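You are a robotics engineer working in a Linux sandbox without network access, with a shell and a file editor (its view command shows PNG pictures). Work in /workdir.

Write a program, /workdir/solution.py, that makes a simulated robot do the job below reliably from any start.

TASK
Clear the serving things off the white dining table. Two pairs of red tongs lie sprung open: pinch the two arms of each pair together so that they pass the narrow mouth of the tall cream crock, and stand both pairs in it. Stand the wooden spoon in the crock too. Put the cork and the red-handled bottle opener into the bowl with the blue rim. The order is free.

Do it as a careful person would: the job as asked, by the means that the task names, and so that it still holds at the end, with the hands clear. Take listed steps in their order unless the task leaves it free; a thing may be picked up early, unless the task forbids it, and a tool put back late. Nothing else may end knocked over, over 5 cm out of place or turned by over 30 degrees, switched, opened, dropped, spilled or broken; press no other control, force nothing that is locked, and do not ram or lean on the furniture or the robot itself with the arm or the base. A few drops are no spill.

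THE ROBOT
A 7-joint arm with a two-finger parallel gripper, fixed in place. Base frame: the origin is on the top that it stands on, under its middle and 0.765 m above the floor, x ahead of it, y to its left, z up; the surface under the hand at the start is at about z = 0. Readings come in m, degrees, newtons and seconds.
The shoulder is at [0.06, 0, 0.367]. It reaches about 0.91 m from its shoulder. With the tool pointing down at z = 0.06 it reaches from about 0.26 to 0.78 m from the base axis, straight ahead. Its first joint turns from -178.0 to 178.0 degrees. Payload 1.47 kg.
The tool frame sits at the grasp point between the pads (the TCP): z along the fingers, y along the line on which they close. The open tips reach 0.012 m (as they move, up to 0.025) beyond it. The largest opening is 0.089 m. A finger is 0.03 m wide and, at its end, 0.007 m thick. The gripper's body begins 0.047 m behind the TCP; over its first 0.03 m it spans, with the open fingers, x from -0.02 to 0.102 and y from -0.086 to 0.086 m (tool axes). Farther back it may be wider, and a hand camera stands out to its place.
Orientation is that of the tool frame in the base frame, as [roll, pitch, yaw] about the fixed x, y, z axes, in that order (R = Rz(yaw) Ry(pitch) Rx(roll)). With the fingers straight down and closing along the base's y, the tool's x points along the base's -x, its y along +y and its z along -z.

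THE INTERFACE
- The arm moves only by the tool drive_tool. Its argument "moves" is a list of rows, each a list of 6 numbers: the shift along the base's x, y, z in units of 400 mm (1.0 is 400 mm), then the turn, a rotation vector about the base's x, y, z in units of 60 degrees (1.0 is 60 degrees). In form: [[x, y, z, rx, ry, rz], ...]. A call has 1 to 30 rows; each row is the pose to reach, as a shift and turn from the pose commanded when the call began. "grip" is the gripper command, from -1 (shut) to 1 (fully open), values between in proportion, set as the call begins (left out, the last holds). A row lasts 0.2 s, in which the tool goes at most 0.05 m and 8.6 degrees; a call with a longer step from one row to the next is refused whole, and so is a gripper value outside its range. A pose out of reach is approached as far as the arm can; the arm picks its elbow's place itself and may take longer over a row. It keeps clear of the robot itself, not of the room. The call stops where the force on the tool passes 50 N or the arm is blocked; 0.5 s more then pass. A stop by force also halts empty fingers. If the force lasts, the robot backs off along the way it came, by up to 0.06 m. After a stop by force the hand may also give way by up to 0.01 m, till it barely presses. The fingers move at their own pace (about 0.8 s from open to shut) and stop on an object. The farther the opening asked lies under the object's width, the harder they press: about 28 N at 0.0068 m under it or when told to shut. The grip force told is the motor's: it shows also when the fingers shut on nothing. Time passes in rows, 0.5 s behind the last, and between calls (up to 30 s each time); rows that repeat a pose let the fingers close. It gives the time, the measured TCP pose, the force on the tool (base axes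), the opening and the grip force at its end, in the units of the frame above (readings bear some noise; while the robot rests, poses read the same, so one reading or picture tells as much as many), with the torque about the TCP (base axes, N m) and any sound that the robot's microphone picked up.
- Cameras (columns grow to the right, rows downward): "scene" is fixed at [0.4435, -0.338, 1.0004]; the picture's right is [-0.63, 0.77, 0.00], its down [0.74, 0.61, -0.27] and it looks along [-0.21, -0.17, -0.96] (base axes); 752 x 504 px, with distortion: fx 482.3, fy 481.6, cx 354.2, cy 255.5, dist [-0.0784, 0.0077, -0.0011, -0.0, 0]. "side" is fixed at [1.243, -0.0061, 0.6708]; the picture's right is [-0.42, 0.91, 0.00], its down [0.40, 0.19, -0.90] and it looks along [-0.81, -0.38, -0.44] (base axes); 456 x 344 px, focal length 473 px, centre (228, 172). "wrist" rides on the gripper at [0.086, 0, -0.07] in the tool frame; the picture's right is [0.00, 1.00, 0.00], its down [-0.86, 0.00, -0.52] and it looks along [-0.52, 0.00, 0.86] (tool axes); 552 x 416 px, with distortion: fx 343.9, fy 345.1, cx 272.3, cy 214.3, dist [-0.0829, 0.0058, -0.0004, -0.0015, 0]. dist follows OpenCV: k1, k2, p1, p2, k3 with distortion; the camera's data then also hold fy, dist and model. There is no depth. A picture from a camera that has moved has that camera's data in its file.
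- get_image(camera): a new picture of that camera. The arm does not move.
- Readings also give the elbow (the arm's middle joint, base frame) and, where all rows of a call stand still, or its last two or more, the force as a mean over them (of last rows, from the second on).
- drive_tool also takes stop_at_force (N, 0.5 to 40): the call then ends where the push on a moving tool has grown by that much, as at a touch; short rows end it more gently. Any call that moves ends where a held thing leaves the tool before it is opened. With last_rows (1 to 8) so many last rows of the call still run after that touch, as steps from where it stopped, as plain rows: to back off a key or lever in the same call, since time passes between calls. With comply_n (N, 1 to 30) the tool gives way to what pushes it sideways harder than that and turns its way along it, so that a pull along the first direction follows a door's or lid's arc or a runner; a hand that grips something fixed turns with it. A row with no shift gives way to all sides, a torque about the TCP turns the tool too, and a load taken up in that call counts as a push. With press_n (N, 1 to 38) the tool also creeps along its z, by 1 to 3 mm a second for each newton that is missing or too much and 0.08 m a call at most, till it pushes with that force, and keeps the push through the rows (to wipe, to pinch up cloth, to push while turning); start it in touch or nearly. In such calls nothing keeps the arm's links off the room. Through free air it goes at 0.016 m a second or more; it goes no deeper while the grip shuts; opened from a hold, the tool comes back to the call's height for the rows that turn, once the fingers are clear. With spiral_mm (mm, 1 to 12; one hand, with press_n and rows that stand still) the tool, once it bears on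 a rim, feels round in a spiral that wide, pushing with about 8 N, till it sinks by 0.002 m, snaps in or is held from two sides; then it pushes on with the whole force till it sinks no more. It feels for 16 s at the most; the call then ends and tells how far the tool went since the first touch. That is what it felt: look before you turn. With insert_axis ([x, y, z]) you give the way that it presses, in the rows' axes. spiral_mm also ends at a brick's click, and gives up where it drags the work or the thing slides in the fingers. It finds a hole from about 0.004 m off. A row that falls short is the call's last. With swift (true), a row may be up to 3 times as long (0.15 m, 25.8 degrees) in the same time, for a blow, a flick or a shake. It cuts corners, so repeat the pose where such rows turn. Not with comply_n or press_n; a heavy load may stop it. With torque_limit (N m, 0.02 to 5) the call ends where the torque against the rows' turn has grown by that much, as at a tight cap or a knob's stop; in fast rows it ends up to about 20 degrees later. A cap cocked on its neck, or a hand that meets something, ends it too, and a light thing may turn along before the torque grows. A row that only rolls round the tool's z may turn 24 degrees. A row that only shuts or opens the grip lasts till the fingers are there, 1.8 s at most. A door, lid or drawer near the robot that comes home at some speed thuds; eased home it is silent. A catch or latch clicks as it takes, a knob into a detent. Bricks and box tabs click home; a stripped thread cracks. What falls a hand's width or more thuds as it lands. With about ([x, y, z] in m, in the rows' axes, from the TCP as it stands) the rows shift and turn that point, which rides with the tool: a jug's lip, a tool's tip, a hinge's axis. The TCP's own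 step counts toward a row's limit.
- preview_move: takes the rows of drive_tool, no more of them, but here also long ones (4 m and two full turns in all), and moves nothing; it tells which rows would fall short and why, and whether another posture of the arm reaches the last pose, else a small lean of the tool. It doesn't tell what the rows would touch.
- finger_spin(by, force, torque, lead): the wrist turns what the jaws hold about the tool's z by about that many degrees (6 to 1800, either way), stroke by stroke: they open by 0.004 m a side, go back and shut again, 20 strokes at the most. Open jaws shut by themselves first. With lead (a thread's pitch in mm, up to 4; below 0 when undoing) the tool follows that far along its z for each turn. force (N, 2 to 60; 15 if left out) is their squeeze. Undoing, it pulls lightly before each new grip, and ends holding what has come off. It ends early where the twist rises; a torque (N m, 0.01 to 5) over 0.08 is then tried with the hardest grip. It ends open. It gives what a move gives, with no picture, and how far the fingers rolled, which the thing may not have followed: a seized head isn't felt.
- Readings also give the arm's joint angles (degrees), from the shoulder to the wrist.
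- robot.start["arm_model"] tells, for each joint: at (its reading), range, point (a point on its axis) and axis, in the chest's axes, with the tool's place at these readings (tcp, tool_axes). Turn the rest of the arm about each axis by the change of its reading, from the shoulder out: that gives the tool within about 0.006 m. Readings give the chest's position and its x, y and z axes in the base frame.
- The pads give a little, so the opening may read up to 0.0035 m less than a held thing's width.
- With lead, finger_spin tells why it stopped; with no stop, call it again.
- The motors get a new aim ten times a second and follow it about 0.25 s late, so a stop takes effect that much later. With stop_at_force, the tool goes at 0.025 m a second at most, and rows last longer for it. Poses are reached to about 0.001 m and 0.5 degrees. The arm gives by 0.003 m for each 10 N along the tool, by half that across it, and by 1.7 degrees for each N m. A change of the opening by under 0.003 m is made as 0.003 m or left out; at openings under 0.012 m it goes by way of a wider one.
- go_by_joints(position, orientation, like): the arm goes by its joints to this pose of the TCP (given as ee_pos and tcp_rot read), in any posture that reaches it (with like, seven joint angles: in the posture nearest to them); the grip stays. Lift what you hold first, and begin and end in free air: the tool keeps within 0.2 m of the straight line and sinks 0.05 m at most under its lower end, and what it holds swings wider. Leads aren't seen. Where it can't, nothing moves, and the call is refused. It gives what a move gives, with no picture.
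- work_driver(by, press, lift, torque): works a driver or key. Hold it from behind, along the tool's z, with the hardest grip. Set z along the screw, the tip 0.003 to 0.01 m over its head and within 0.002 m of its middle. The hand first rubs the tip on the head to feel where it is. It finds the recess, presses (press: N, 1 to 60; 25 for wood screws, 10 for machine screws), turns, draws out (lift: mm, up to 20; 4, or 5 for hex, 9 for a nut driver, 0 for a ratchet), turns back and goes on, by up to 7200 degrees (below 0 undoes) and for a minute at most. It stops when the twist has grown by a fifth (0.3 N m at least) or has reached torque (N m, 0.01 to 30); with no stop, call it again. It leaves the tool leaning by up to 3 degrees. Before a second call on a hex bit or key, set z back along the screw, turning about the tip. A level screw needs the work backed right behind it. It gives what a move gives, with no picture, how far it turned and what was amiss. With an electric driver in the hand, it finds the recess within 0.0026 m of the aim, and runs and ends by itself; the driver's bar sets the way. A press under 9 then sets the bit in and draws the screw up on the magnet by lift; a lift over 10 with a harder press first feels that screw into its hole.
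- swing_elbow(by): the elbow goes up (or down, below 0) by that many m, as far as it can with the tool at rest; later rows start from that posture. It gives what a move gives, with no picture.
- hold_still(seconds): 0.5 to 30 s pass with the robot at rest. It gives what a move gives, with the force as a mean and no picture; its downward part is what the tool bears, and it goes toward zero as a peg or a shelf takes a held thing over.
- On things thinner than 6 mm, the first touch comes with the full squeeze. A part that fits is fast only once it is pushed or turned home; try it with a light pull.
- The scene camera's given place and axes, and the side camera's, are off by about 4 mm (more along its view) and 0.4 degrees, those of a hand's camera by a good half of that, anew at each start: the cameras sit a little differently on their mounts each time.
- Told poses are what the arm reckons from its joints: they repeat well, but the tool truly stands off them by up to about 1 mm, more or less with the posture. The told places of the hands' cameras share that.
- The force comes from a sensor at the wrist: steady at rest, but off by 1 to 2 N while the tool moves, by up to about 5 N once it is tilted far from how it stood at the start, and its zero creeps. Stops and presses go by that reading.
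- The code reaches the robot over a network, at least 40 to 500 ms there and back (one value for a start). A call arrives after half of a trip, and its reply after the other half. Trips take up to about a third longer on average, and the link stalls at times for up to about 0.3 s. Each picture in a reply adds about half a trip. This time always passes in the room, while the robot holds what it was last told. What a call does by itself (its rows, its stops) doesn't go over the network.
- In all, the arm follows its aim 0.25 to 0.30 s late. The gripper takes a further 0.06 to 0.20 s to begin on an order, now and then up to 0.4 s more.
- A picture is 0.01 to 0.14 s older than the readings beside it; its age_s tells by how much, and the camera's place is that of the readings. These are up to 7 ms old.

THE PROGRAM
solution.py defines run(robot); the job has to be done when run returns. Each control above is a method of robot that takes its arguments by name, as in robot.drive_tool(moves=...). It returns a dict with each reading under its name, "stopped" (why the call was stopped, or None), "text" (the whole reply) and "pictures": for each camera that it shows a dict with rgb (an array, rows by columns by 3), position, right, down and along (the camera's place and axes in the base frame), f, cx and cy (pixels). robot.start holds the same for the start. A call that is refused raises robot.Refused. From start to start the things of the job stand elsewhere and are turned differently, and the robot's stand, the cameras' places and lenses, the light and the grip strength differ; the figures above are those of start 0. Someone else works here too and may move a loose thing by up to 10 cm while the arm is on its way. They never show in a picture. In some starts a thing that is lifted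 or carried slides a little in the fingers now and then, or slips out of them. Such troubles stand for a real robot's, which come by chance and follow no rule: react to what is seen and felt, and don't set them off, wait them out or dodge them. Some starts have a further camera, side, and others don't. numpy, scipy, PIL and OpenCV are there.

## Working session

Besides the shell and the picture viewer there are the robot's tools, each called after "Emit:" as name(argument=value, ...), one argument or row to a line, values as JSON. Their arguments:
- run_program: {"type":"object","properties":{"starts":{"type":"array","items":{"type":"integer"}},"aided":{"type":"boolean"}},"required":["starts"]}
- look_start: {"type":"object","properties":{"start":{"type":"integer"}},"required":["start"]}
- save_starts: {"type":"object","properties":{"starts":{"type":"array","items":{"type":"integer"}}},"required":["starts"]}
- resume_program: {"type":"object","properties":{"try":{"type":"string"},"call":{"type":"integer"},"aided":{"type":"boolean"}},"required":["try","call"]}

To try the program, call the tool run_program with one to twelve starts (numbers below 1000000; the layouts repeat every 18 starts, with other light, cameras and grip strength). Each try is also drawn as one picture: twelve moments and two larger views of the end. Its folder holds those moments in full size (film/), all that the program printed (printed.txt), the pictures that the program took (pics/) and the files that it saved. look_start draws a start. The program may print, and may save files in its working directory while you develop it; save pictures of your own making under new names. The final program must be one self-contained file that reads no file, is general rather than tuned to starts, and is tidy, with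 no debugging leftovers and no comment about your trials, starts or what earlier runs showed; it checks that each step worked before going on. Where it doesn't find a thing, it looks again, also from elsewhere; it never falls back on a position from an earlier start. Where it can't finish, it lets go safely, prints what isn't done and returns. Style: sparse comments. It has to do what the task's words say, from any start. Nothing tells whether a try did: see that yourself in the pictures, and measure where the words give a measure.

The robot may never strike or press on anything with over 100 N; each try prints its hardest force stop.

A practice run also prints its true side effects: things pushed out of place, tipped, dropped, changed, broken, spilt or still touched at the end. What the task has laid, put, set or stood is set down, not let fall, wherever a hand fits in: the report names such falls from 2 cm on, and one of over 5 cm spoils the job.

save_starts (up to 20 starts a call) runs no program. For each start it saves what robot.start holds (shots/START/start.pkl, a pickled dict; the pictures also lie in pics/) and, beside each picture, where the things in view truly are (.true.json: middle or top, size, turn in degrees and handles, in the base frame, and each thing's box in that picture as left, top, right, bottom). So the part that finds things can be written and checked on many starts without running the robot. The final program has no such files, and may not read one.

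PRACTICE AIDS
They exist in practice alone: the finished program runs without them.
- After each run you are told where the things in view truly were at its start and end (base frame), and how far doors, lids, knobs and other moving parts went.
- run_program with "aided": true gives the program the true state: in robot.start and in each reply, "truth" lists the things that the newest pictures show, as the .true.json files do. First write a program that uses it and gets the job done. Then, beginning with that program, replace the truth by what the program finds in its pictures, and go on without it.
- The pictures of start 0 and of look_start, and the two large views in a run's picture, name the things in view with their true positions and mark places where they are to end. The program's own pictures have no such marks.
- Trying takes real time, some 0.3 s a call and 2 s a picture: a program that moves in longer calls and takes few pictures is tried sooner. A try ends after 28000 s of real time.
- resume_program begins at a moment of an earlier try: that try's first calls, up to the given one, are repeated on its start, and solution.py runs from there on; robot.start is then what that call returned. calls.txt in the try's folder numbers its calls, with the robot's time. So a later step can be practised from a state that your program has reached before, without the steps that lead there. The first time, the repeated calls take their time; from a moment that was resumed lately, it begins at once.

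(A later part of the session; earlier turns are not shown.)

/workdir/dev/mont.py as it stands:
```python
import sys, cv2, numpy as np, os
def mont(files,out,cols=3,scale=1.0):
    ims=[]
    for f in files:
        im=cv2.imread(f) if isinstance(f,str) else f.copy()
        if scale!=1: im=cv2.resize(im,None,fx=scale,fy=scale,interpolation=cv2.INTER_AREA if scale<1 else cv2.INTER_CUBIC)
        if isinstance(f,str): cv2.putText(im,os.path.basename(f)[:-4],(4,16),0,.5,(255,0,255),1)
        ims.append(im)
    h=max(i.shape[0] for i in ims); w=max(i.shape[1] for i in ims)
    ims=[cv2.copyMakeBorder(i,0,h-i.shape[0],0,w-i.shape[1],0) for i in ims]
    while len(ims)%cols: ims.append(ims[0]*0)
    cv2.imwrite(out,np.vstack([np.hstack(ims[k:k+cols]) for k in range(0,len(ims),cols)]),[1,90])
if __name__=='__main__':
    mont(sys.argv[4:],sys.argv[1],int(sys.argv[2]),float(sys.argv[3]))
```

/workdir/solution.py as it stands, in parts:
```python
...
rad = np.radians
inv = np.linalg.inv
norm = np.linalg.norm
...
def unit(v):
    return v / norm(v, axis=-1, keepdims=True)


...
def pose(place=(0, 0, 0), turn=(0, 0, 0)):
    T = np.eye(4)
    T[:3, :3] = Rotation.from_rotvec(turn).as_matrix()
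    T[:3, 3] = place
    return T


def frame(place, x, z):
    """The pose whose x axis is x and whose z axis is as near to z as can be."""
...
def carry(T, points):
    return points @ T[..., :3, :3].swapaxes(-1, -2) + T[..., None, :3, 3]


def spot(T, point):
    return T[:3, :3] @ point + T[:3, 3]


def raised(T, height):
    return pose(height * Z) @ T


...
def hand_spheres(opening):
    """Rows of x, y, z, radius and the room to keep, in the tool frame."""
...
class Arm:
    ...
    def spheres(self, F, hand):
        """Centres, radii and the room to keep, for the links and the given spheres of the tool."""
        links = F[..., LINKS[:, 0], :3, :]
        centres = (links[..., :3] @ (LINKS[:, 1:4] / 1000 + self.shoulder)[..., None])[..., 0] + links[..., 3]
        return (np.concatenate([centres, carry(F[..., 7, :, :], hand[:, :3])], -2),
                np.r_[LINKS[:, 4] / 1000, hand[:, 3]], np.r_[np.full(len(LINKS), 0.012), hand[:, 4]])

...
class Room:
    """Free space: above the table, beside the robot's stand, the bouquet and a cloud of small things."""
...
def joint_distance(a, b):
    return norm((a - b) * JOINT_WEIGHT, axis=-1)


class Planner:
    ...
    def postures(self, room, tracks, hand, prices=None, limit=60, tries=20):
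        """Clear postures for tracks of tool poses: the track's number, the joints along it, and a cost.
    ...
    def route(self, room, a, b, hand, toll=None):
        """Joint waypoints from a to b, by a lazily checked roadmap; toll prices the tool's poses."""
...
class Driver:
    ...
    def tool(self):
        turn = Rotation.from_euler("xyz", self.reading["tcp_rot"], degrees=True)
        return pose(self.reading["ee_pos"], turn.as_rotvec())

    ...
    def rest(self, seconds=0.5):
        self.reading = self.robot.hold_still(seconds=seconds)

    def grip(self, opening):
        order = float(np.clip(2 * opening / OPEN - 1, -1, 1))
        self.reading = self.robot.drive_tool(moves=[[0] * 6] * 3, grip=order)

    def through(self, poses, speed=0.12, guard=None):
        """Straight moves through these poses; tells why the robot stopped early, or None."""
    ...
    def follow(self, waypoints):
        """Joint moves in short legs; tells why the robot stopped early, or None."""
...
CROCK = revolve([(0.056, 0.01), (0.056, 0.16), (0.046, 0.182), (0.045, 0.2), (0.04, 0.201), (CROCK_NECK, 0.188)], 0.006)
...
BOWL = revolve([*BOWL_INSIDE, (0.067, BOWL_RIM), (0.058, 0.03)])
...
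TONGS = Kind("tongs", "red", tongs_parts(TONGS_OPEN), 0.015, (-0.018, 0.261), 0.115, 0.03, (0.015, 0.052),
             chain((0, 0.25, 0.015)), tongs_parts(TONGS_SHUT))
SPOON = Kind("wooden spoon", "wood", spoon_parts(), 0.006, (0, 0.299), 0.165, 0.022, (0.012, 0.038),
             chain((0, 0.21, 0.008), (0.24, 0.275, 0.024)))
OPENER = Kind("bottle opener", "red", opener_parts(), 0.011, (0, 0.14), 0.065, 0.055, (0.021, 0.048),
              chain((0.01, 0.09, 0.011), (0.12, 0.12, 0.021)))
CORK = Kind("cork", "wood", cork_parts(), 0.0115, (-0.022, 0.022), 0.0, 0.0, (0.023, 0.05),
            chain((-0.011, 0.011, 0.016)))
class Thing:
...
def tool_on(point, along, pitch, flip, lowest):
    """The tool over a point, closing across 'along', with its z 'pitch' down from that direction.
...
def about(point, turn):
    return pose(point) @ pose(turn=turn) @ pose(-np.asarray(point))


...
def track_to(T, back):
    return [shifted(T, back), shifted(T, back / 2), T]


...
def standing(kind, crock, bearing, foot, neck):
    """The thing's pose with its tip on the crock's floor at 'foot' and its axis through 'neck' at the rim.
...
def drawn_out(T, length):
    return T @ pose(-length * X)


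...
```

View /workdir/v/a.jpg

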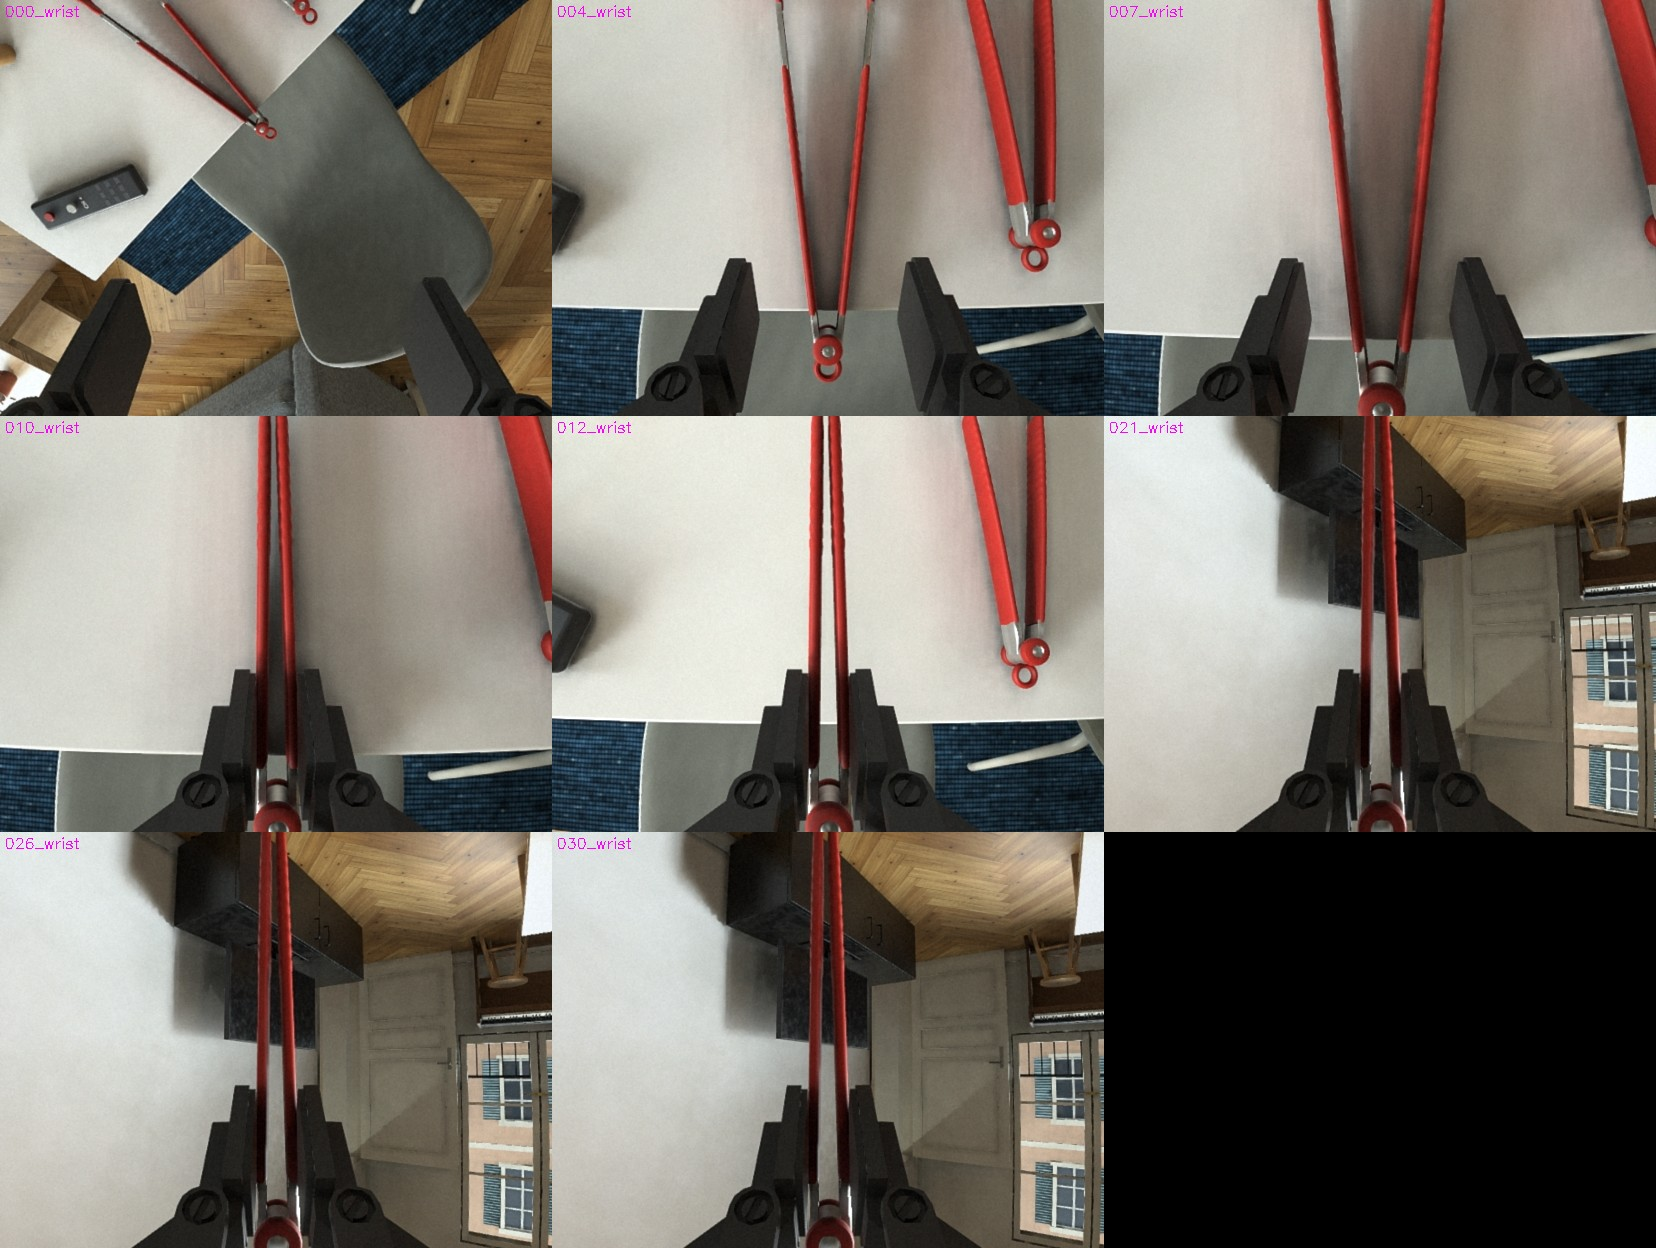

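View /workdir/start0/pics/000_scene.png

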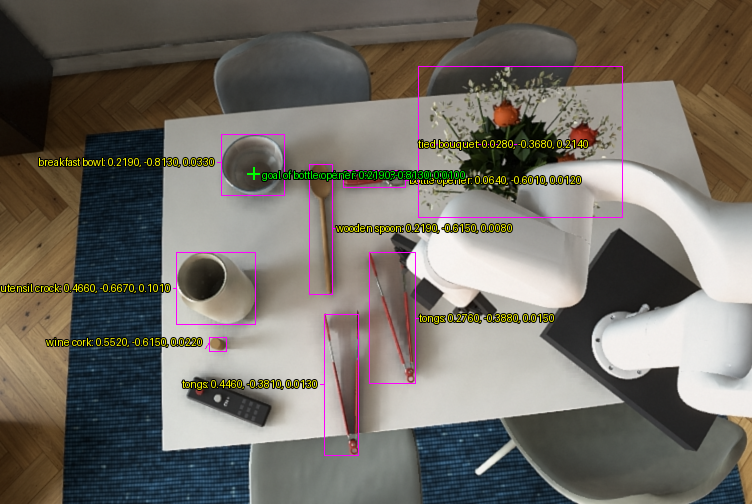

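```bash
cd /workdir && cat > dev/common.py <<'EOF'


def from_truth(t):
    c=np.array(t.get('centre',t.get('top'))); a=rad(t['yaw']); n=t['name']; P=lambda z: pose((c[0],c[1],z),a*Z)
    if n=='tongs': return Thing(TONGS,P(c[2])@pose(turn=-rad(t['tilt'])*Y)@pose((-.1265,-.0148,0)))
    if n=='wooden spoon': return Thing(SPOON,P(.006)@pose((-.1495,0,0)))
    if n=='bottle opener': return Thing(OPENER,P(.011)@pose((-.07,0,0)))
    if n=='wine cork': return Thing(CORK,frame(c,Z,X))
EOF
cat > dev/phys2.py <<'EOF'
def run(robot):
    np.set_printoptions(precision=3,suppress=True,linewidth=170)
    arm=Arm(robot.start); d=Driver(robot,arm); pl=Planner(arm)
    tr=robot.start['truth']; N={t['name']:t for t in tr}
    things=[x for x in map(from_truth,[t for t in tr if 'yaw' in t]) if x]
    crock=np.array(N['crock']['top'][:2] if 'crock' in N else N['utensil crock']['centre'][:2]); bowl=np.array(N['breakfast bowl']['centre'][:2]); bq=bowl+[-.191,.446]
    def room(*skip): return Room(bq,[CROCK+[*crock,0],BOWL+[*bowl,0]]+[t.cloud for t in things if t not in skip])
    def go(rm,q,hand):
        w=pl.route(rm,d.joints,q,hand); s=d.follow(w)
        if s: print('STOP',s)
    def best(rm,tracks,hand,prices=None,**k):
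        w,path,c=pl.postures(rm,tracks,hand,prices,**k); c=c+.4*joint_distance(path[:,0],d.joints); i=np.argmin(c); return tracks[w[i]],path[i]
    def truth(k,near):
        r=robot.get_image(camera='side'); t=[t for t in r['truth'] if 'tilt' in t and t['name'][:4]==k.name[:4]]
        return min(t,key=lambda t:norm(t['centre']-near)) if t else None
    tongs=[t for t in things if t.kind is TONGS]; sp=[t for t in things if t.kind is SPOON][0]
    for th,cases in ((tongs[0],((.03,68),(.04,76))),(sp,((.04,90),(.05,80),(.05,70)))):
      k=th.kind
      for st,pitch in cases:
        rm=room(th); al=unit(th.at[:3,0]*(1,1,0))
        T=tool_on(spot(th.at,st*X),al,rad(pitch),-1,.001)
        try: track,path=best(rm,[track_to(T,.07*Z)],hand_spheres(k.span)*[1,1,1,1,0]+[0,0,0,-.0015,0],tries=300)
        except ValueError: print('no posture',k.name,st,pitch); continue
        print(k.name,st,pitch,np.degrees(path[0]).round())
        d.grip(k.span); go(room(),path[0],hand_spheres(k.span)); robot.get_image(camera='wrist')
        d.through(track[1:],.05,6); robot.get_image(camera='wrist')
        d.grip(0); robot.get_image(camera='wrist'); grip=inv(d.tool)@th.at; low=d.tool
        d.through([raised(d.tool,.07)],.06)
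        for w in (0,4,8):
            if w: d.rest(w)
            c=spot(d.tool@grip,(.1265 if k is TONGS else .1495)*X); t=truth(k,c)
            print('  t',d.reading['time'],'w',d.opening,'F',d.force,d.reading['ft_torque'],'dc',t and t['centre']-c,t and t['tilt'])
        robot.get_image(camera='wrist')
        d.through([raised(low,.001)],.04,8); d.grip(k.span); d.through([raised(low,.07)],.1)
        t=truth(k,th.middle)
        if t: th.at=from_truth(t).at
EOF
cat src/10* src/20* src/25* src/35* dev/common.py dev/phys2.py > solution.py
```

```text
(no output)
```

Emit:
run_program(
  starts=[13,4],
  aided=true,
)

```text
start 13: the program ran to its end; ended at 194 s after 93 calls; force stops 0; side effects: none; picture: runs/006_start13/film.png
truly, at the start (base frame, m): wine cork middle [0.399, -0.542, 0.022], turned 76.0 degrees; breakfast bowl middle [0.184, -0.778, 0.033], turned 135.0 degrees; bottle opener middle [0.028, -0.566, 0.012], turned 135.0 degrees; wooden spoon middle [0.184, -0.58, 0.008], turned -135.0 degrees; crock top [0.437, -0.648, 0.005], turned -53.0 degrees; tongs middle [0.41, -0.346, 0.013], turned -135.0 degrees; tongs middle [0.283, -0.304, 0.015], turned -135.0 degrees; television remote middle [0.587, -0.488, 0.009], turned -160.0 degrees; remote channel button middle [0.594, -0.507, 0.022], slid to -0.0 (shut 0.0, open 0.002)
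truly, at the end (base frame, m): wine cork middle [0.399, -0.542, 0.022], turned 76.0 degrees; breakfast bowl middle [0.184, -0.778, 0.033], turned 135.0 degrees; bottle opener middle [0.028, -0.566, 0.012], turned 135.0 degrees; wooden spoon middle [0.128, -0.625, 0.008], turned -135.0 degrees; crock top [0.437, -0.648, 0.005], turned -53.0 degrees; tongs middle [0.406, -0.344, 0.013], turned -138.0 degrees; tongs middle [0.283, -0.304, 0.015], turned -135.0 degrees; utensil crock middle [0.437, -0.648, 0.101], turned -53.0 degrees; glass vase middle [-0.007, -0.332, 0.118], turned 135.0 degrees; tied bouquet middle [-0.007, -0.332, 0.214], turned 135.0 degrees; television remote middle [0.587, -0.488, 0.009], turned -160.0 degrees; remote channel button middle [0.594, -0.507, 0.022], slid to -0.0 (shut 0.0, open 0.002); remote power button middle [0.607, -0.544, 0.022], slid to -0.0 (shut 0.0, open 0.002)
truly, parts that move: remote channel button slides from 0 (shut) to 2 (open) mm: -0 at the start, -0 to -0 on the way, -0 at the end; remote power button slides from 0 (shut) to 2 (open) mm: -0 at the start, -0 to -0 on the way, -0 at the end
tongs 0.03 68 [-25.  31.  -1. 116. -30.  45. -47.]
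  t 19.3 w 0.0151 F [-0.2  0.2 -1.3] [0.06, -0.14, 0.01] dc [-0.001  0.002 -0.001] 2
  t 24.6 w 0.0151 F [ 0.   0.  -1.3] [0.08, -0.11, -0.01] dc [-0.001  0.003 -0.   ] 2
  t 33.9 w 0.0151 F [-0.3  0.  -1.3] [0.09, -0.15, 0.0] dc [-0.001  0.003 -0.001] 1
tongs 0.04 76 [-28.  28.  -2. 121. -21.  37. -58.]
  t 56.0 w 0.0151 F [-0.2 -0.1 -1.5] [0.1, -0.12, 0.0] dc [-0.001  0.002 -0.001] 2
  t 61.4 w 0.0151 F [-0.2 -0.3 -1.3] [0.13, -0.12, 0.0] dc [-0.001  0.002 -0.   ] 1
  t 70.7 w 0.0151 F [-0.2 -0.2 -1.3] [0.12, -0.12, 0.0] dc [-0.001  0.002 -0.001] 1
wooden spoon 0.04 90 [ -32.   42.  -39.  109.   39.   42. -139.]
  t 95.8 w 0.0 F [-0.4 -0.3 -0.3] [0.05, -0.05, 0.0] dc [-0.056 -0.046 -0.068] 0
  t 101.2 w 0.0 F [-0.2 -0.2 -0.2] [0.03, -0.02, 0.0] dc [-0.056 -0.045 -0.068] 0
  t 110.6 w 0.0 F [-0.3 -0.3 -0.1] [0.04, -0.04, 0.0] dc [-0.056 -0.045 -0.068] 0
wooden spoon 0.05 80 [ -31.   50.  -47.  107.   42.   38. -143.]
  t 133.0 w 0.0122 F [-0.4 -0.4 -0.5] [0.08, -0.09, -0.01] dc [ 0.002 -0.001  0.001] 1
  t 138.3 w 0.0122 F [-0.1 -0.4 -0.4] [0.1, -0.04, -0.02] dc [ 0.001 -0.001  0.002] 1
  t 147.8 w 0.0122 F [ 0.1 -0.4 -0.4] [0.09, -0.02, -0.02] dc [ 0.001 -0.001  0.002] 1
wooden spoon 0.05 70 [ -22.   55.  -53.  110.   43.   32. -139.]
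  t 170.0 w 0.0122 F [-0.4 -0.3 -0.4] [0.07, -0.09, -0.01] dc [-0.001  0.    -0.002] 3
  t 175.3 w 0.0122 F [-0.2 -0.3 -0.2] [0.08, -0.07, -0.02] dc [-0.     0.    -0.001] 3
  t 184.7 w 0.0122 F [-0.6 -0.2 -0.6] [0.06, -0.11, 0.0] dc [-0.001 -0.001 -0.002] 4

start 4: the program ran to its end; ended at 176 s after 94 calls; force stops 0; side effects: none; picture: runs/006_start4/film.png
truly, at the start (base frame, m): wine cork middle [0.424, -0.455, 0.022], turned -82.0 degrees; breakfast bowl middle [0.184, -0.778, 0.033], turned 135.0 degrees; bottle opener middle [0.028, -0.566, 0.012], turned 135.0 degrees; wooden spoon middle [0.184, -0.58, 0.008], turned -135.0 degrees; crock top [0.419, -0.61, 0.005], turned -6.0 degrees; tongs middle [0.41, -0.346, 0.013], turned -135.0 degrees; tongs middle [0.283, -0.304, 0.015], turned -135.0 degrees; tied bouquet middle [-0.007, -0.332, 0.214], turned 135.0 degrees; glass vase middle [-0.007, -0.332, 0.118], turned 135.0 degrees
truly, at the end (base frame, m): wine cork middle [0.424, -0.455, 0.022], turned -82.0 degrees; breakfast bowl middle [0.184, -0.778, 0.033], turned 135.0 degrees; bottle opener middle [0.028, -0.566, 0.012], turned 135.0 degrees; wooden spoon middle [0.182, -0.578, 0.008], turned -135.0 degrees; crock top [0.419, -0.61, 0.005], turned -6.0 degrees; tongs middle [0.405, -0.343, 0.013], turned -140.0 degrees; tongs middle [0.283, -0.304, 0.015], turned -135.0 degrees; utensil crock middle [0.419, -0.61, 0.101], turned -6.0 degrees; glass vase middle [-0.007, -0.332, 0.118], turned 135.0 degrees; television remote middle [0.587, -0.488, 0.009], turned -160.0 degrees; remote channel button middle [0.594, -0.507, 0.022], slid to -0.0 (shut 0.0, open 0.002); remote power button middle [0.607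, -0.544, 0.022], slid to -0.0 (shut 0.0, open 0.002); tied bouquet middle [-0.007, -0.332, 0.214], turned 135.0 degrees
truly, parts that move: remote channel button slides from 0 (shut) to 2 (open) mm: -0 at the start, -0 to -0 on the way, -0 at the end; remote power button slides from 0 (shut) to 2 (open) mm: -0 at the start, -0 to -0 on the way, -0 at the end
tongs 0.03 68 [-42.  32.  18. 115. -41.  50. -40.]
  t 17.2 w 0.0153 F [ 0.6  0.  -1.7] [0.07, -0.01, -0.02] dc [ 0.     0.001 -0.   ] 2
  t 22.2 w 0.0153 F [ 0.4  0.3 -2. ] [0.02, -0.02, 0.0] dc [-0.     0.001 -0.   ] 2
  t 31.3 w 0.0153 F [ 0.6  0.1 -1.8] [0.05, 0.0, -0.01] dc [-0.     0.001 -0.001] 2
tongs 0.04 76 [-43.  30.  13. 117. -30.  42. -45.]
  t 50.7 w 0.0147 F [ 0.3  0.2 -1.5] [0.04, -0.07, 0.0] dc [-0.002  0.002 -0.002] 2
  t 55.8 w 0.0147 F [ 0.2 -0.2 -2.1] [0.08, -0.06, -0.01] dc [-0.002  0.002 -0.002] 1
  t 64.7 w 0.0147 F [ 0.  -0.1 -1.8] [0.07, -0.09, 0.0] dc [-0.002  0.002 -0.003] 1
wooden spoon 0.04 90 [ -32.   42.  -39.  109.   39.   42. -139.]
  t 87.8 w 0.0123 F [ 0.2 -0.3 -0.8] [0.09, -0.01, 0.0] dc [ 0.    -0.     0.002] 1
  t 92.7 w 0.0123 F [ 0.3 -0.4 -0.9] [0.1, 0.0, 0.0] dc [ 0.    -0.     0.002] 1
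  t 101.7 w 0.0123 F [ 0.4 -0.5 -0.9] [0.11, 0.02, 0.0] dc [ 0.    -0.     0.002] 1
wooden spoon 0.05 80 [ -31.   40.  -36.  113.   24.   32. -125.]
  t 120.8 w 0.0123 F [ 0.7 -0.2 -1. ] [0.07, 0.07, -0.01] dc [-0.001  0.001  0.002] 12
  t 125.8 w 0.0123 F [ 0.5 -0.5 -0.6] [0.1, 0.02, -0.01] dc [-0.001  0.002  0.002] 12
  t 134.7 w 0.0123 F [ 0.6 -0.4 -0.7] [0.09, 0.04, -0.01] dc [-0.001  0.002  0.002] 11
wooden spoon 0.05 70 [ -32.   38.  -34.  117.    1.   25. -104.]
  t 154.1 w 0.0123 F [ 0.5 -0.3 -0.9] [0.06, 0.05, -0.03] dc [-0.001  0.001  0.002] 11
  t 158.9 w 0.0123 F [ 0.5 -0.1 -0.7] [0.04, 0.03, -0.02] dc [-0.001  0.001  0.001] 11
  t 167.9 w 0.0123 F [ 0.6 -0.1 -0.7] [0.04, 0.05, -0.02] dc [-0.001  0.001  0.001] 11
```

```bash
cd /workdir && ls runs/006_start4/pics | grep 'wrist.png' | tr '\n' ' '; python3 dev/mont.py v/a.jpg 4 0.85 $(ls runs/006_start4/pics/*wrist.png | tail -n 20 | sed -n '1,4p;5p;8p;9p;12p;13p;16p;17p;20p')
```

```text
000_wrist.png 006_wrist.png 009_wrist.png 011_wrist.png 020_wrist.png 028_wrist.png 031_wrist.png 033_wrist.png 042_wrist.png 053_wrist.png 056_wrist.png 058_wrist.png 067_wrist.png 075_wrist.png 078_wrist.png 080_wrist.png 089_wrist.png 097_wrist.png 099_wrist.png 102_wrist.png 110_wrist.png 
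```

View /workdir/v/a.jpg

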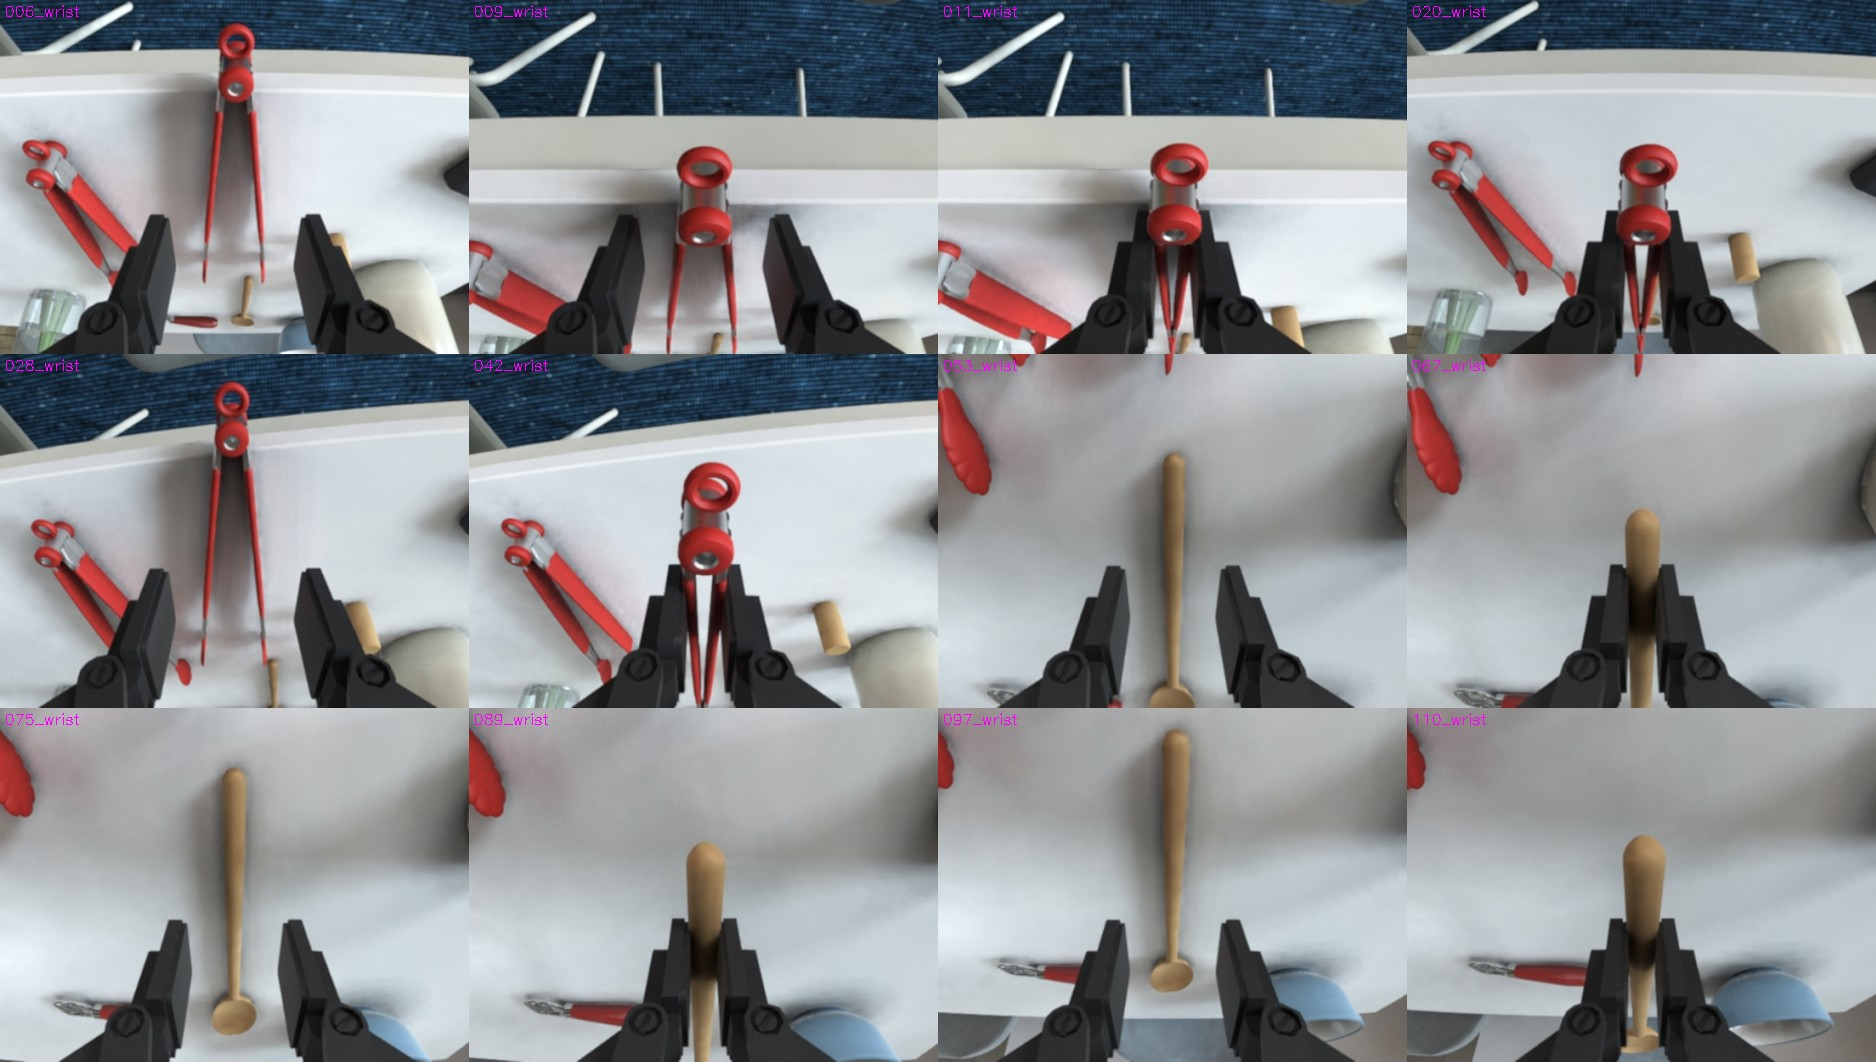

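```bash
cd /workdir && cat > dev/phys3.py <<'EOF'
def run(robot):
    np.set_printoptions(precision=3,suppress=True,linewidth=170)
    arm=Arm(robot.start); d=Driver(robot,arm); pl=Planner(arm)
    tr=robot.start['truth']; N={t['name']:t for t in tr}
    things=[x for x in map(from_truth,[t for t in tr if 'yaw' in t]) if x]
    crock=np.array(N['crock']['top'][:2] if 'crock' in N else N['utensil crock']['centre'][:2]); bowl=np.array(N['breakfast bowl']['centre'][:2]); bq=bowl+[-.191,.446]
    def room(*skip): return Room(bq,[CROCK+[*crock,0],BOWL+[*bowl,0]]+[t.cloud for t in things if t not in skip])
    def go(rm,q,hand):
        w=pl.route(rm,d.joints,q,hand); s=d.follow(w)
        if s: print('STOP',s)
    def best(rm,tracks,hand,prices=None,**k):
        w,path,c=pl.postures(rm,tracks,hand,prices,**k); c=c+.4*joint_distance(path[:,0],d.joints); i=np.argmin(c); return tracks[w[i]],path[i]
    def truth(k,near,cam='side'):
        r=robot.get_image(camera=cam); t=[t for t in r['truth'] if 'tilt' in t and t['name'][:4]==k.name[:4]]
        return min(t,key=lambda t:norm(t['centre']-near)) if t else None
    def show(tag): print('  ',tag,d.reading['time'],'w',d.opening,'F',d.force,(d.reading['stopped'] or '')[:17])
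    def pic(*cams):
        for c in cams: robot.get_image(camera=c)
    tongs=sorted([t for t in things if t.kind is TONGS],key=lambda t:t.at[0,3]); sp=[t for t in things if t.kind is SPOON][0]
    v=crock-arm.shoulder[:2]; bearing=np.arctan2(v[1],v[0])-rad(15)
    for th,(foot,neck,lfoot,lneck) in zip((tongs[0],sp,tongs[1]),(((.008,0),(.008,0),(.008,0),(.021,0)),((-.008,0),(-.01,0),(-.008,-.008),(.005,.026)),((-.024,0),(-.018,0),(-.024,0),(-.012,0)))):
        k=th.kind; st=.03 if k is TONGS else .05; off=(.1265 if k is TONGS else .1495)
        hand=hand_spheres(k.span)*[1,1,1,1,0]+[0,0,0,-.0015,0]
        for _ in range(3):
            rm=room(th); al=unit(th.at[:3,0]*(1,1,0)); P=(64,68,72,80)
            track,path=best(rm,[track_to(tool_on(spot(th.at,st*X),al,rad(p),-1,.001),.07*Z) for p in P],hand,[p/10 for p in P],tries=150)
            d.grip(k.span); go(room(),path[0],hand_spheres(k.span))
            new=from_truth(truth(k,th.middle,'wrist')); moved=norm(new.middle-th.middle); th.at=new.at
            if moved<.003: break
        print(k.name,np.degrees(path[0]).round(),np.degrees(np.arcsin(-track[0][2,2])))
        d.through(track[1:],.05,6); d.grip(0); pic('wrist'); grip=inv(d.tool)@th.at
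        d.through([raised(d.tool,.08)],.06)
        S=standing(k,crock,bearing,foot,neck); L=standing(k,crock,bearing,lfoot,lneck)
        for _ in range(2):
            gi=inv(grip)
            tr_=[drawn_out(S,x)@gi for x in (.23,.15,.08,0)]+[L@gi]
            held=np.c_[carry(grip,k.spheres[:,:3]),k.spheres[:,3:]]
            track,path=best(rm,[tr_],hand_spheres(.03),tries=200)
            go(rm,path[0],np.r_[hand_spheres(.02),held]); show('top'); pic('wrist')
            c=spot(d.tool@grip,off*X); t=truth(k,c); c2=spot(inv(d.tool@grip),np.array(t['centre']))
            a=np.arctan2(-c2[2],c2[0]-st); print('   in hand',c2,np.degrees(a),np.degrees(path[0]).round())
            if abs(a)<rad(1.5): break
            grip=grip@about(st*X,a*Y)
        gi=inv(grip)
        d.through([drawn_out(S,.15)@gi],.025,4); show('mouth'); pic('wrist')
        if not d.reading['stopped']: d.through([drawn_out(S,.015)@gi],.025,4); show('near')
        if not d.reading['stopped']: d.through([drawn_out(S,-.008)@gi],.008,3); show('floor')
        pic('wrist','side')
        dz=(d.tool@grip)[2,3]-S[2,3]+.002; print('   z err',dz-.002)
        if dz>.06: return
        d.through([raised(L,dz)@gi],.03); show('lean')
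        d.grip(.042 if k is TONGS else .026); show('open'); pic('wrist')
        d.through([d.tool@pose(-.07*Z)],.05); show('back'); pic('wrist','side')
        th.at=L
    pic('scene')
EOF
cat src/10* src/20* src/25* src/35* dev/common.py dev/phys3.py > solution.py
```

```text
(no output)
```

Emit:
run_program(
  starts=[13,4],
  aided=true,
)

```text
start 13: the program ran to its end; ended at 133 s after 77 calls; force stops 0; side effects: tongs is still touched; tongs/arm is still touched; picture: runs/007_start13/film.png
truly, at the start (base frame, m): wine cork middle [0.399, -0.542, 0.022], turned 76.0 degrees; breakfast bowl middle [0.184, -0.778, 0.033], turned 135.0 degrees; bottle opener middle [0.028, -0.566, 0.012], turned 135.0 degrees; wooden spoon middle [0.184, -0.58, 0.008], turned -135.0 degrees; crock top [0.437, -0.648, 0.005], turned -53.0 degrees; tongs middle [0.41, -0.346, 0.013], turned -135.0 degrees; tongs middle [0.283, -0.304, 0.015], turned -135.0 degrees; television remote middle [0.587, -0.488, 0.009], turned -160.0 degrees; remote channel button middle [0.594, -0.507, 0.022], slid to -0.0 (shut 0.0, open 0.002)
truly, at the end (base frame, m): wine cork middle [0.399, -0.542, 0.022], turned 76.0 degrees; breakfast bowl middle [0.184, -0.778, 0.033], turned 135.0 degrees; bottle opener middle [0.028, -0.566, 0.012], turned 135.0 degrees; wooden spoon middle [0.457, -0.632, 0.153], turned -176.0 degrees; crock top [0.437, -0.648, 0.005], turned -52.0 degrees; tongs middle [0.435, -0.632, 0.224], turned 36.0 degrees; tongs middle [0.418, -0.66, 0.14], turned 15.0 degrees; utensil crock middle [0.437, -0.648, 0.101], turned -52.0 degrees; remote power button middle [0.607, -0.544, 0.022], slid to -0.0 (shut 0.0, open 0.002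); remote channel button middle [0.594, -0.507, 0.022], slid to -0.0 (shut 0.0, open 0.002); television remote middle [0.587, -0.488, 0.009], turned -160.0 degrees
truly, parts that move: remote channel button slides from 0 (shut) to 2 (open) mm: -0 at the start, -0 to -0 on the way, -0 at the end; remote power button slides from 0 (shut) to 2 (open) mm: -0 at the start, -0 to -0 on the way, -0 at the end
tongs [-28.  15.   0. 142. -42.  39. -36.] 64.00000000000003
   top 23.9 w 0.0151 F [ 0.   0.2 -1.2] 
   in hand [ 0.125 -0.003 -0.009] 5.52083462077809 [-17.  30. -50.  98.  -1.   0.  26.]
   top 26.4 w 0.0151 F [-0.2  0.  -1.3] 
   in hand [ 0.127 -0.002 -0.001] 0.43294265591716274 [-21.  28. -45.  94.   0.   9.  22.]
   mouth 31.8 w 0.0151 F [-0.4  0.1 -1.1] 
   near 39.0 w 0.0151 F [-0.4  0.1 -1.2] 
   floor 42.2 w 0.0151 F [0. 0. 0.] stopped in row 12
   z err 0.0017889240183499577
   lean 45.1 w 0.0151 F [-0.2  0.1 -1.2] 
   open 47.0 w 0.0425 F [-0.6  0.2 -0.2] 
   back 50.0 w 0.0425 F [-0.3 -0.1 -0.1] 
wooden spoon [-27.  40. -36. 118.  -8.  23. -93.] 64.00000000000003
   top 72.8 w 0.0122 F [-0.3 -0.3 -0.4] 
   in hand [ 0.156 -0.001  0.005] -2.5036409633578907 [ -5.  27. -61. 105.   2.  -1.  24.]
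   top 75.1 w 0.0122 F [-0.5  0.  -0.5] 
   in hand [ 0.155 -0.001 -0.   ] 0.22815895036262485 [ -3.  29. -63. 106.   4.  -5.  24.]
   mouth 80.5 w 0.0122 F [-0.3 -0.1 -0.3] 
   near 87.5 w 0.0122 F [-0.4 -0.1 -0.3] 
   floor 90.3 w 0.0122 F [-0.4 -0.6  0.5] stopped in row 10
   z err 0.005337336866747533
   lean 94.1 w 0.0122 F [-0.4 -0.2 -0.7] 
   open 95.8 w 0.0263 F [-0.6 -0.3 -0.1] 
   back 98.8 w 0.0263 F [-0.3 -0.3 -0.1] 
tongs [ 13.  40. -39. 116.   0.  42. -66.] 64.00000000000003
   top 120.0 w 0.0151 F [-0.2 -0.2 -1.7] 
   in hand [ 0.127 -0.003 -0.004] 2.612174765782479 [ -9.  28. -57. 104.   0.  -2.  26.]
   top 122.3 w 0.0151 F [-0.2 -0.2 -1.4] 
   in hand [ 0.127 -0.003 -0.001] 0.3590089677334128 [-10.  27. -55. 102.   2.   3.  23.]
   mouth 127.7 w 0.0155 F [-0.1 -0.1 -1.3] 
   near 132.1 w 0.0155 F [-0.6 -0.7  0.6] stopped in row 15
   z err 0.09128781998963764

start 4: the program ran to its end; ended at 125 s after 74 calls; force stops 0; side effects: tongs is still touched; tongs/arm is still touched; picture: runs/007_start4/film.png
truly, at the start (base frame, m): wine cork middle [0.424, -0.455, 0.022], turned -82.0 degrees; breakfast bowl middle [0.184, -0.778, 0.033], turned 135.0 degrees; bottle opener middle [0.028, -0.566, 0.012], turned 135.0 degrees; wooden spoon middle [0.184, -0.58, 0.008], turned -135.0 degrees; crock top [0.419, -0.61, 0.005], turned -6.0 degrees; tongs middle [0.41, -0.346, 0.013], turned -135.0 degrees; tongs middle [0.283, -0.304, 0.015], turned -135.0 degrees; tied bouquet middle [-0.007, -0.332, 0.214], turned 135.0 degrees; glass vase middle [-0.007, -0.332, 0.118], turned 135.0 degrees
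truly, at the end (base frame, m): wine cork middle [0.424, -0.455, 0.022], turned -82.0 degrees; breakfast bowl middle [0.184, -0.778, 0.033], turned 135.0 degrees; bottle opener middle [0.028, -0.566, 0.012], turned 135.0 degrees; wooden spoon middle [0.439, -0.596, 0.152], turned -173.0 degrees; tongs middle [0.416, -0.593, 0.224], turned 35.0 degrees; tongs middle [0.407, -0.622, 0.14], turned 107.0 degrees; utensil crock middle [0.419, -0.61, 0.101], turned -6.0 degrees; remote channel button middle [0.594, -0.507, 0.022], slid to -0.0 (shut 0.0, open 0.002); remote power button middle [0.607, -0.544, 0.022], slid to -0.0 (shut 0.0, open 0.002); television remote middle [0.587, -0.488, 0.009], turned -160.0 degrees
truly, parts that move: remote channel button slides from 0 (shut) to 2 (open) mm: -0 at the start, -0 to -0 on the way, -0 at the end; remote power button slides from 0 (shut) to 2 (open) mm: -0 at the start, -0 to -0 on the way, -0 at the end
tongs [-53.  17.  25. 142. -50.  44. -30.] 64.00000000000003
   top 21.6 w 0.0153 F [ 0.7  1.5 -1. ] 
   in hand [ 0.127 -0.001 -0.001] 0.4817991264500119 [-66.  13.   6. 100. -78.  13.  83.]
   mouth 26.2 w 0.0153 F [ 0.5  1.6 -1.1] 
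   near 33.0 w 0.0153 F [ 0.8  1.7 -0.6] 
   floor 36.1 w 0.0153 F [0.7 1.6 0.8] stopped in row 12
   z err 0.0012016912193783535
   lean 38.4 w 0.0153 F [ 0.7  1.8 -0.3] 
   open 40.1 w 0.0423 F [0.9 1.8 0.3] 
   back 42.9 w 0.0423 F [0.6 1.6 0. ] 
wooden spoon [-60.  33.  -4. 115. -46.  32. -68.] 64.00000000000003
   top 67.5 w 0.0123 F [0.6 1.9 0. ] 
   in hand [0.149 0.001 0.   ] -0.2110277146793199 [-66.   7.   6. 106. -80.  14.  85.]
   mouth 72.3 w 0.0123 F [1.2 1.9 0. ] 
   near 79.0 w 0.0123 F [ 0.5  1.9 -0.1] 
   floor 82.3 w 0.0123 F [0.4 1.7 0.5] stopped in row 13
   z err 8.586456412218446e-06
   lean 85.4 w 0.0123 F [ 0.8  1.5 -0.1] 
   open 87.1 w 0.0264 F [0.8 1.4 0.1] 
   back 89.7 w 0.0264 F [0.4 1.6 0.1] 
tongs [-29.  32.   6. 114. -37.  50. -41.] 64.00000000000003
   top 112.6 w 0.0153 F [ 0.8  1.8 -0.8] 
   in hand [ 0.126 -0.002 -0.003] 2.0382650928093096 [  7.  24. -71. 115.  -0.  -5.  26.]
   top 115.0 w 0.0153 F [ 1.2  1.9 -1. ] 
   in hand [ 0.126 -0.002  0.   ] -0.2588325526949976 [  6.  23. -70. 113.   1.  -1.  24.]
   mouth 119.8 w 0.0153 F [ 0.9  1.6 -0.7] 
   near 123.9 w 0.0153 F [0.6 1.4 1.1] stopped in row 16
   z err 0.08512763154054087
```

```bash
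cd /workdir && ls runs/007_start4/pics | grep 'png' | tr '\n' ' '; python3 - <<'EOF'
import sys,glob; sys.path.insert(0,'dev')
from mont import mont
w=sorted(glob.glob('runs/007_start4/pics/*wrist.png'))
mont(w[2:8]+w[9:15]+w[16:],'v/a.jpg',4,.8)
EOF
```

```text
000_scene.png 000_side.png 000_wrist.png 006_wrist.png 010_wrist.png 016_wrist.png 017_side.png 020_wrist.png 024_wrist.png 025_side.png 029_wrist.png 031_wrist.png 032_side.png 040_wrist.png 044_wrist.png 051_wrist.png 052_side.png 054_wrist.png 059_wrist.png 060_side.png 064_wrist.png 066_wrist.png 067_side.png 073_wrist.png 077_wrist.png 083_wrist.png 084_side.png 086_wrist.png 087_side.png 090_wrist.png 092_wrist.png 093_side.png 
```

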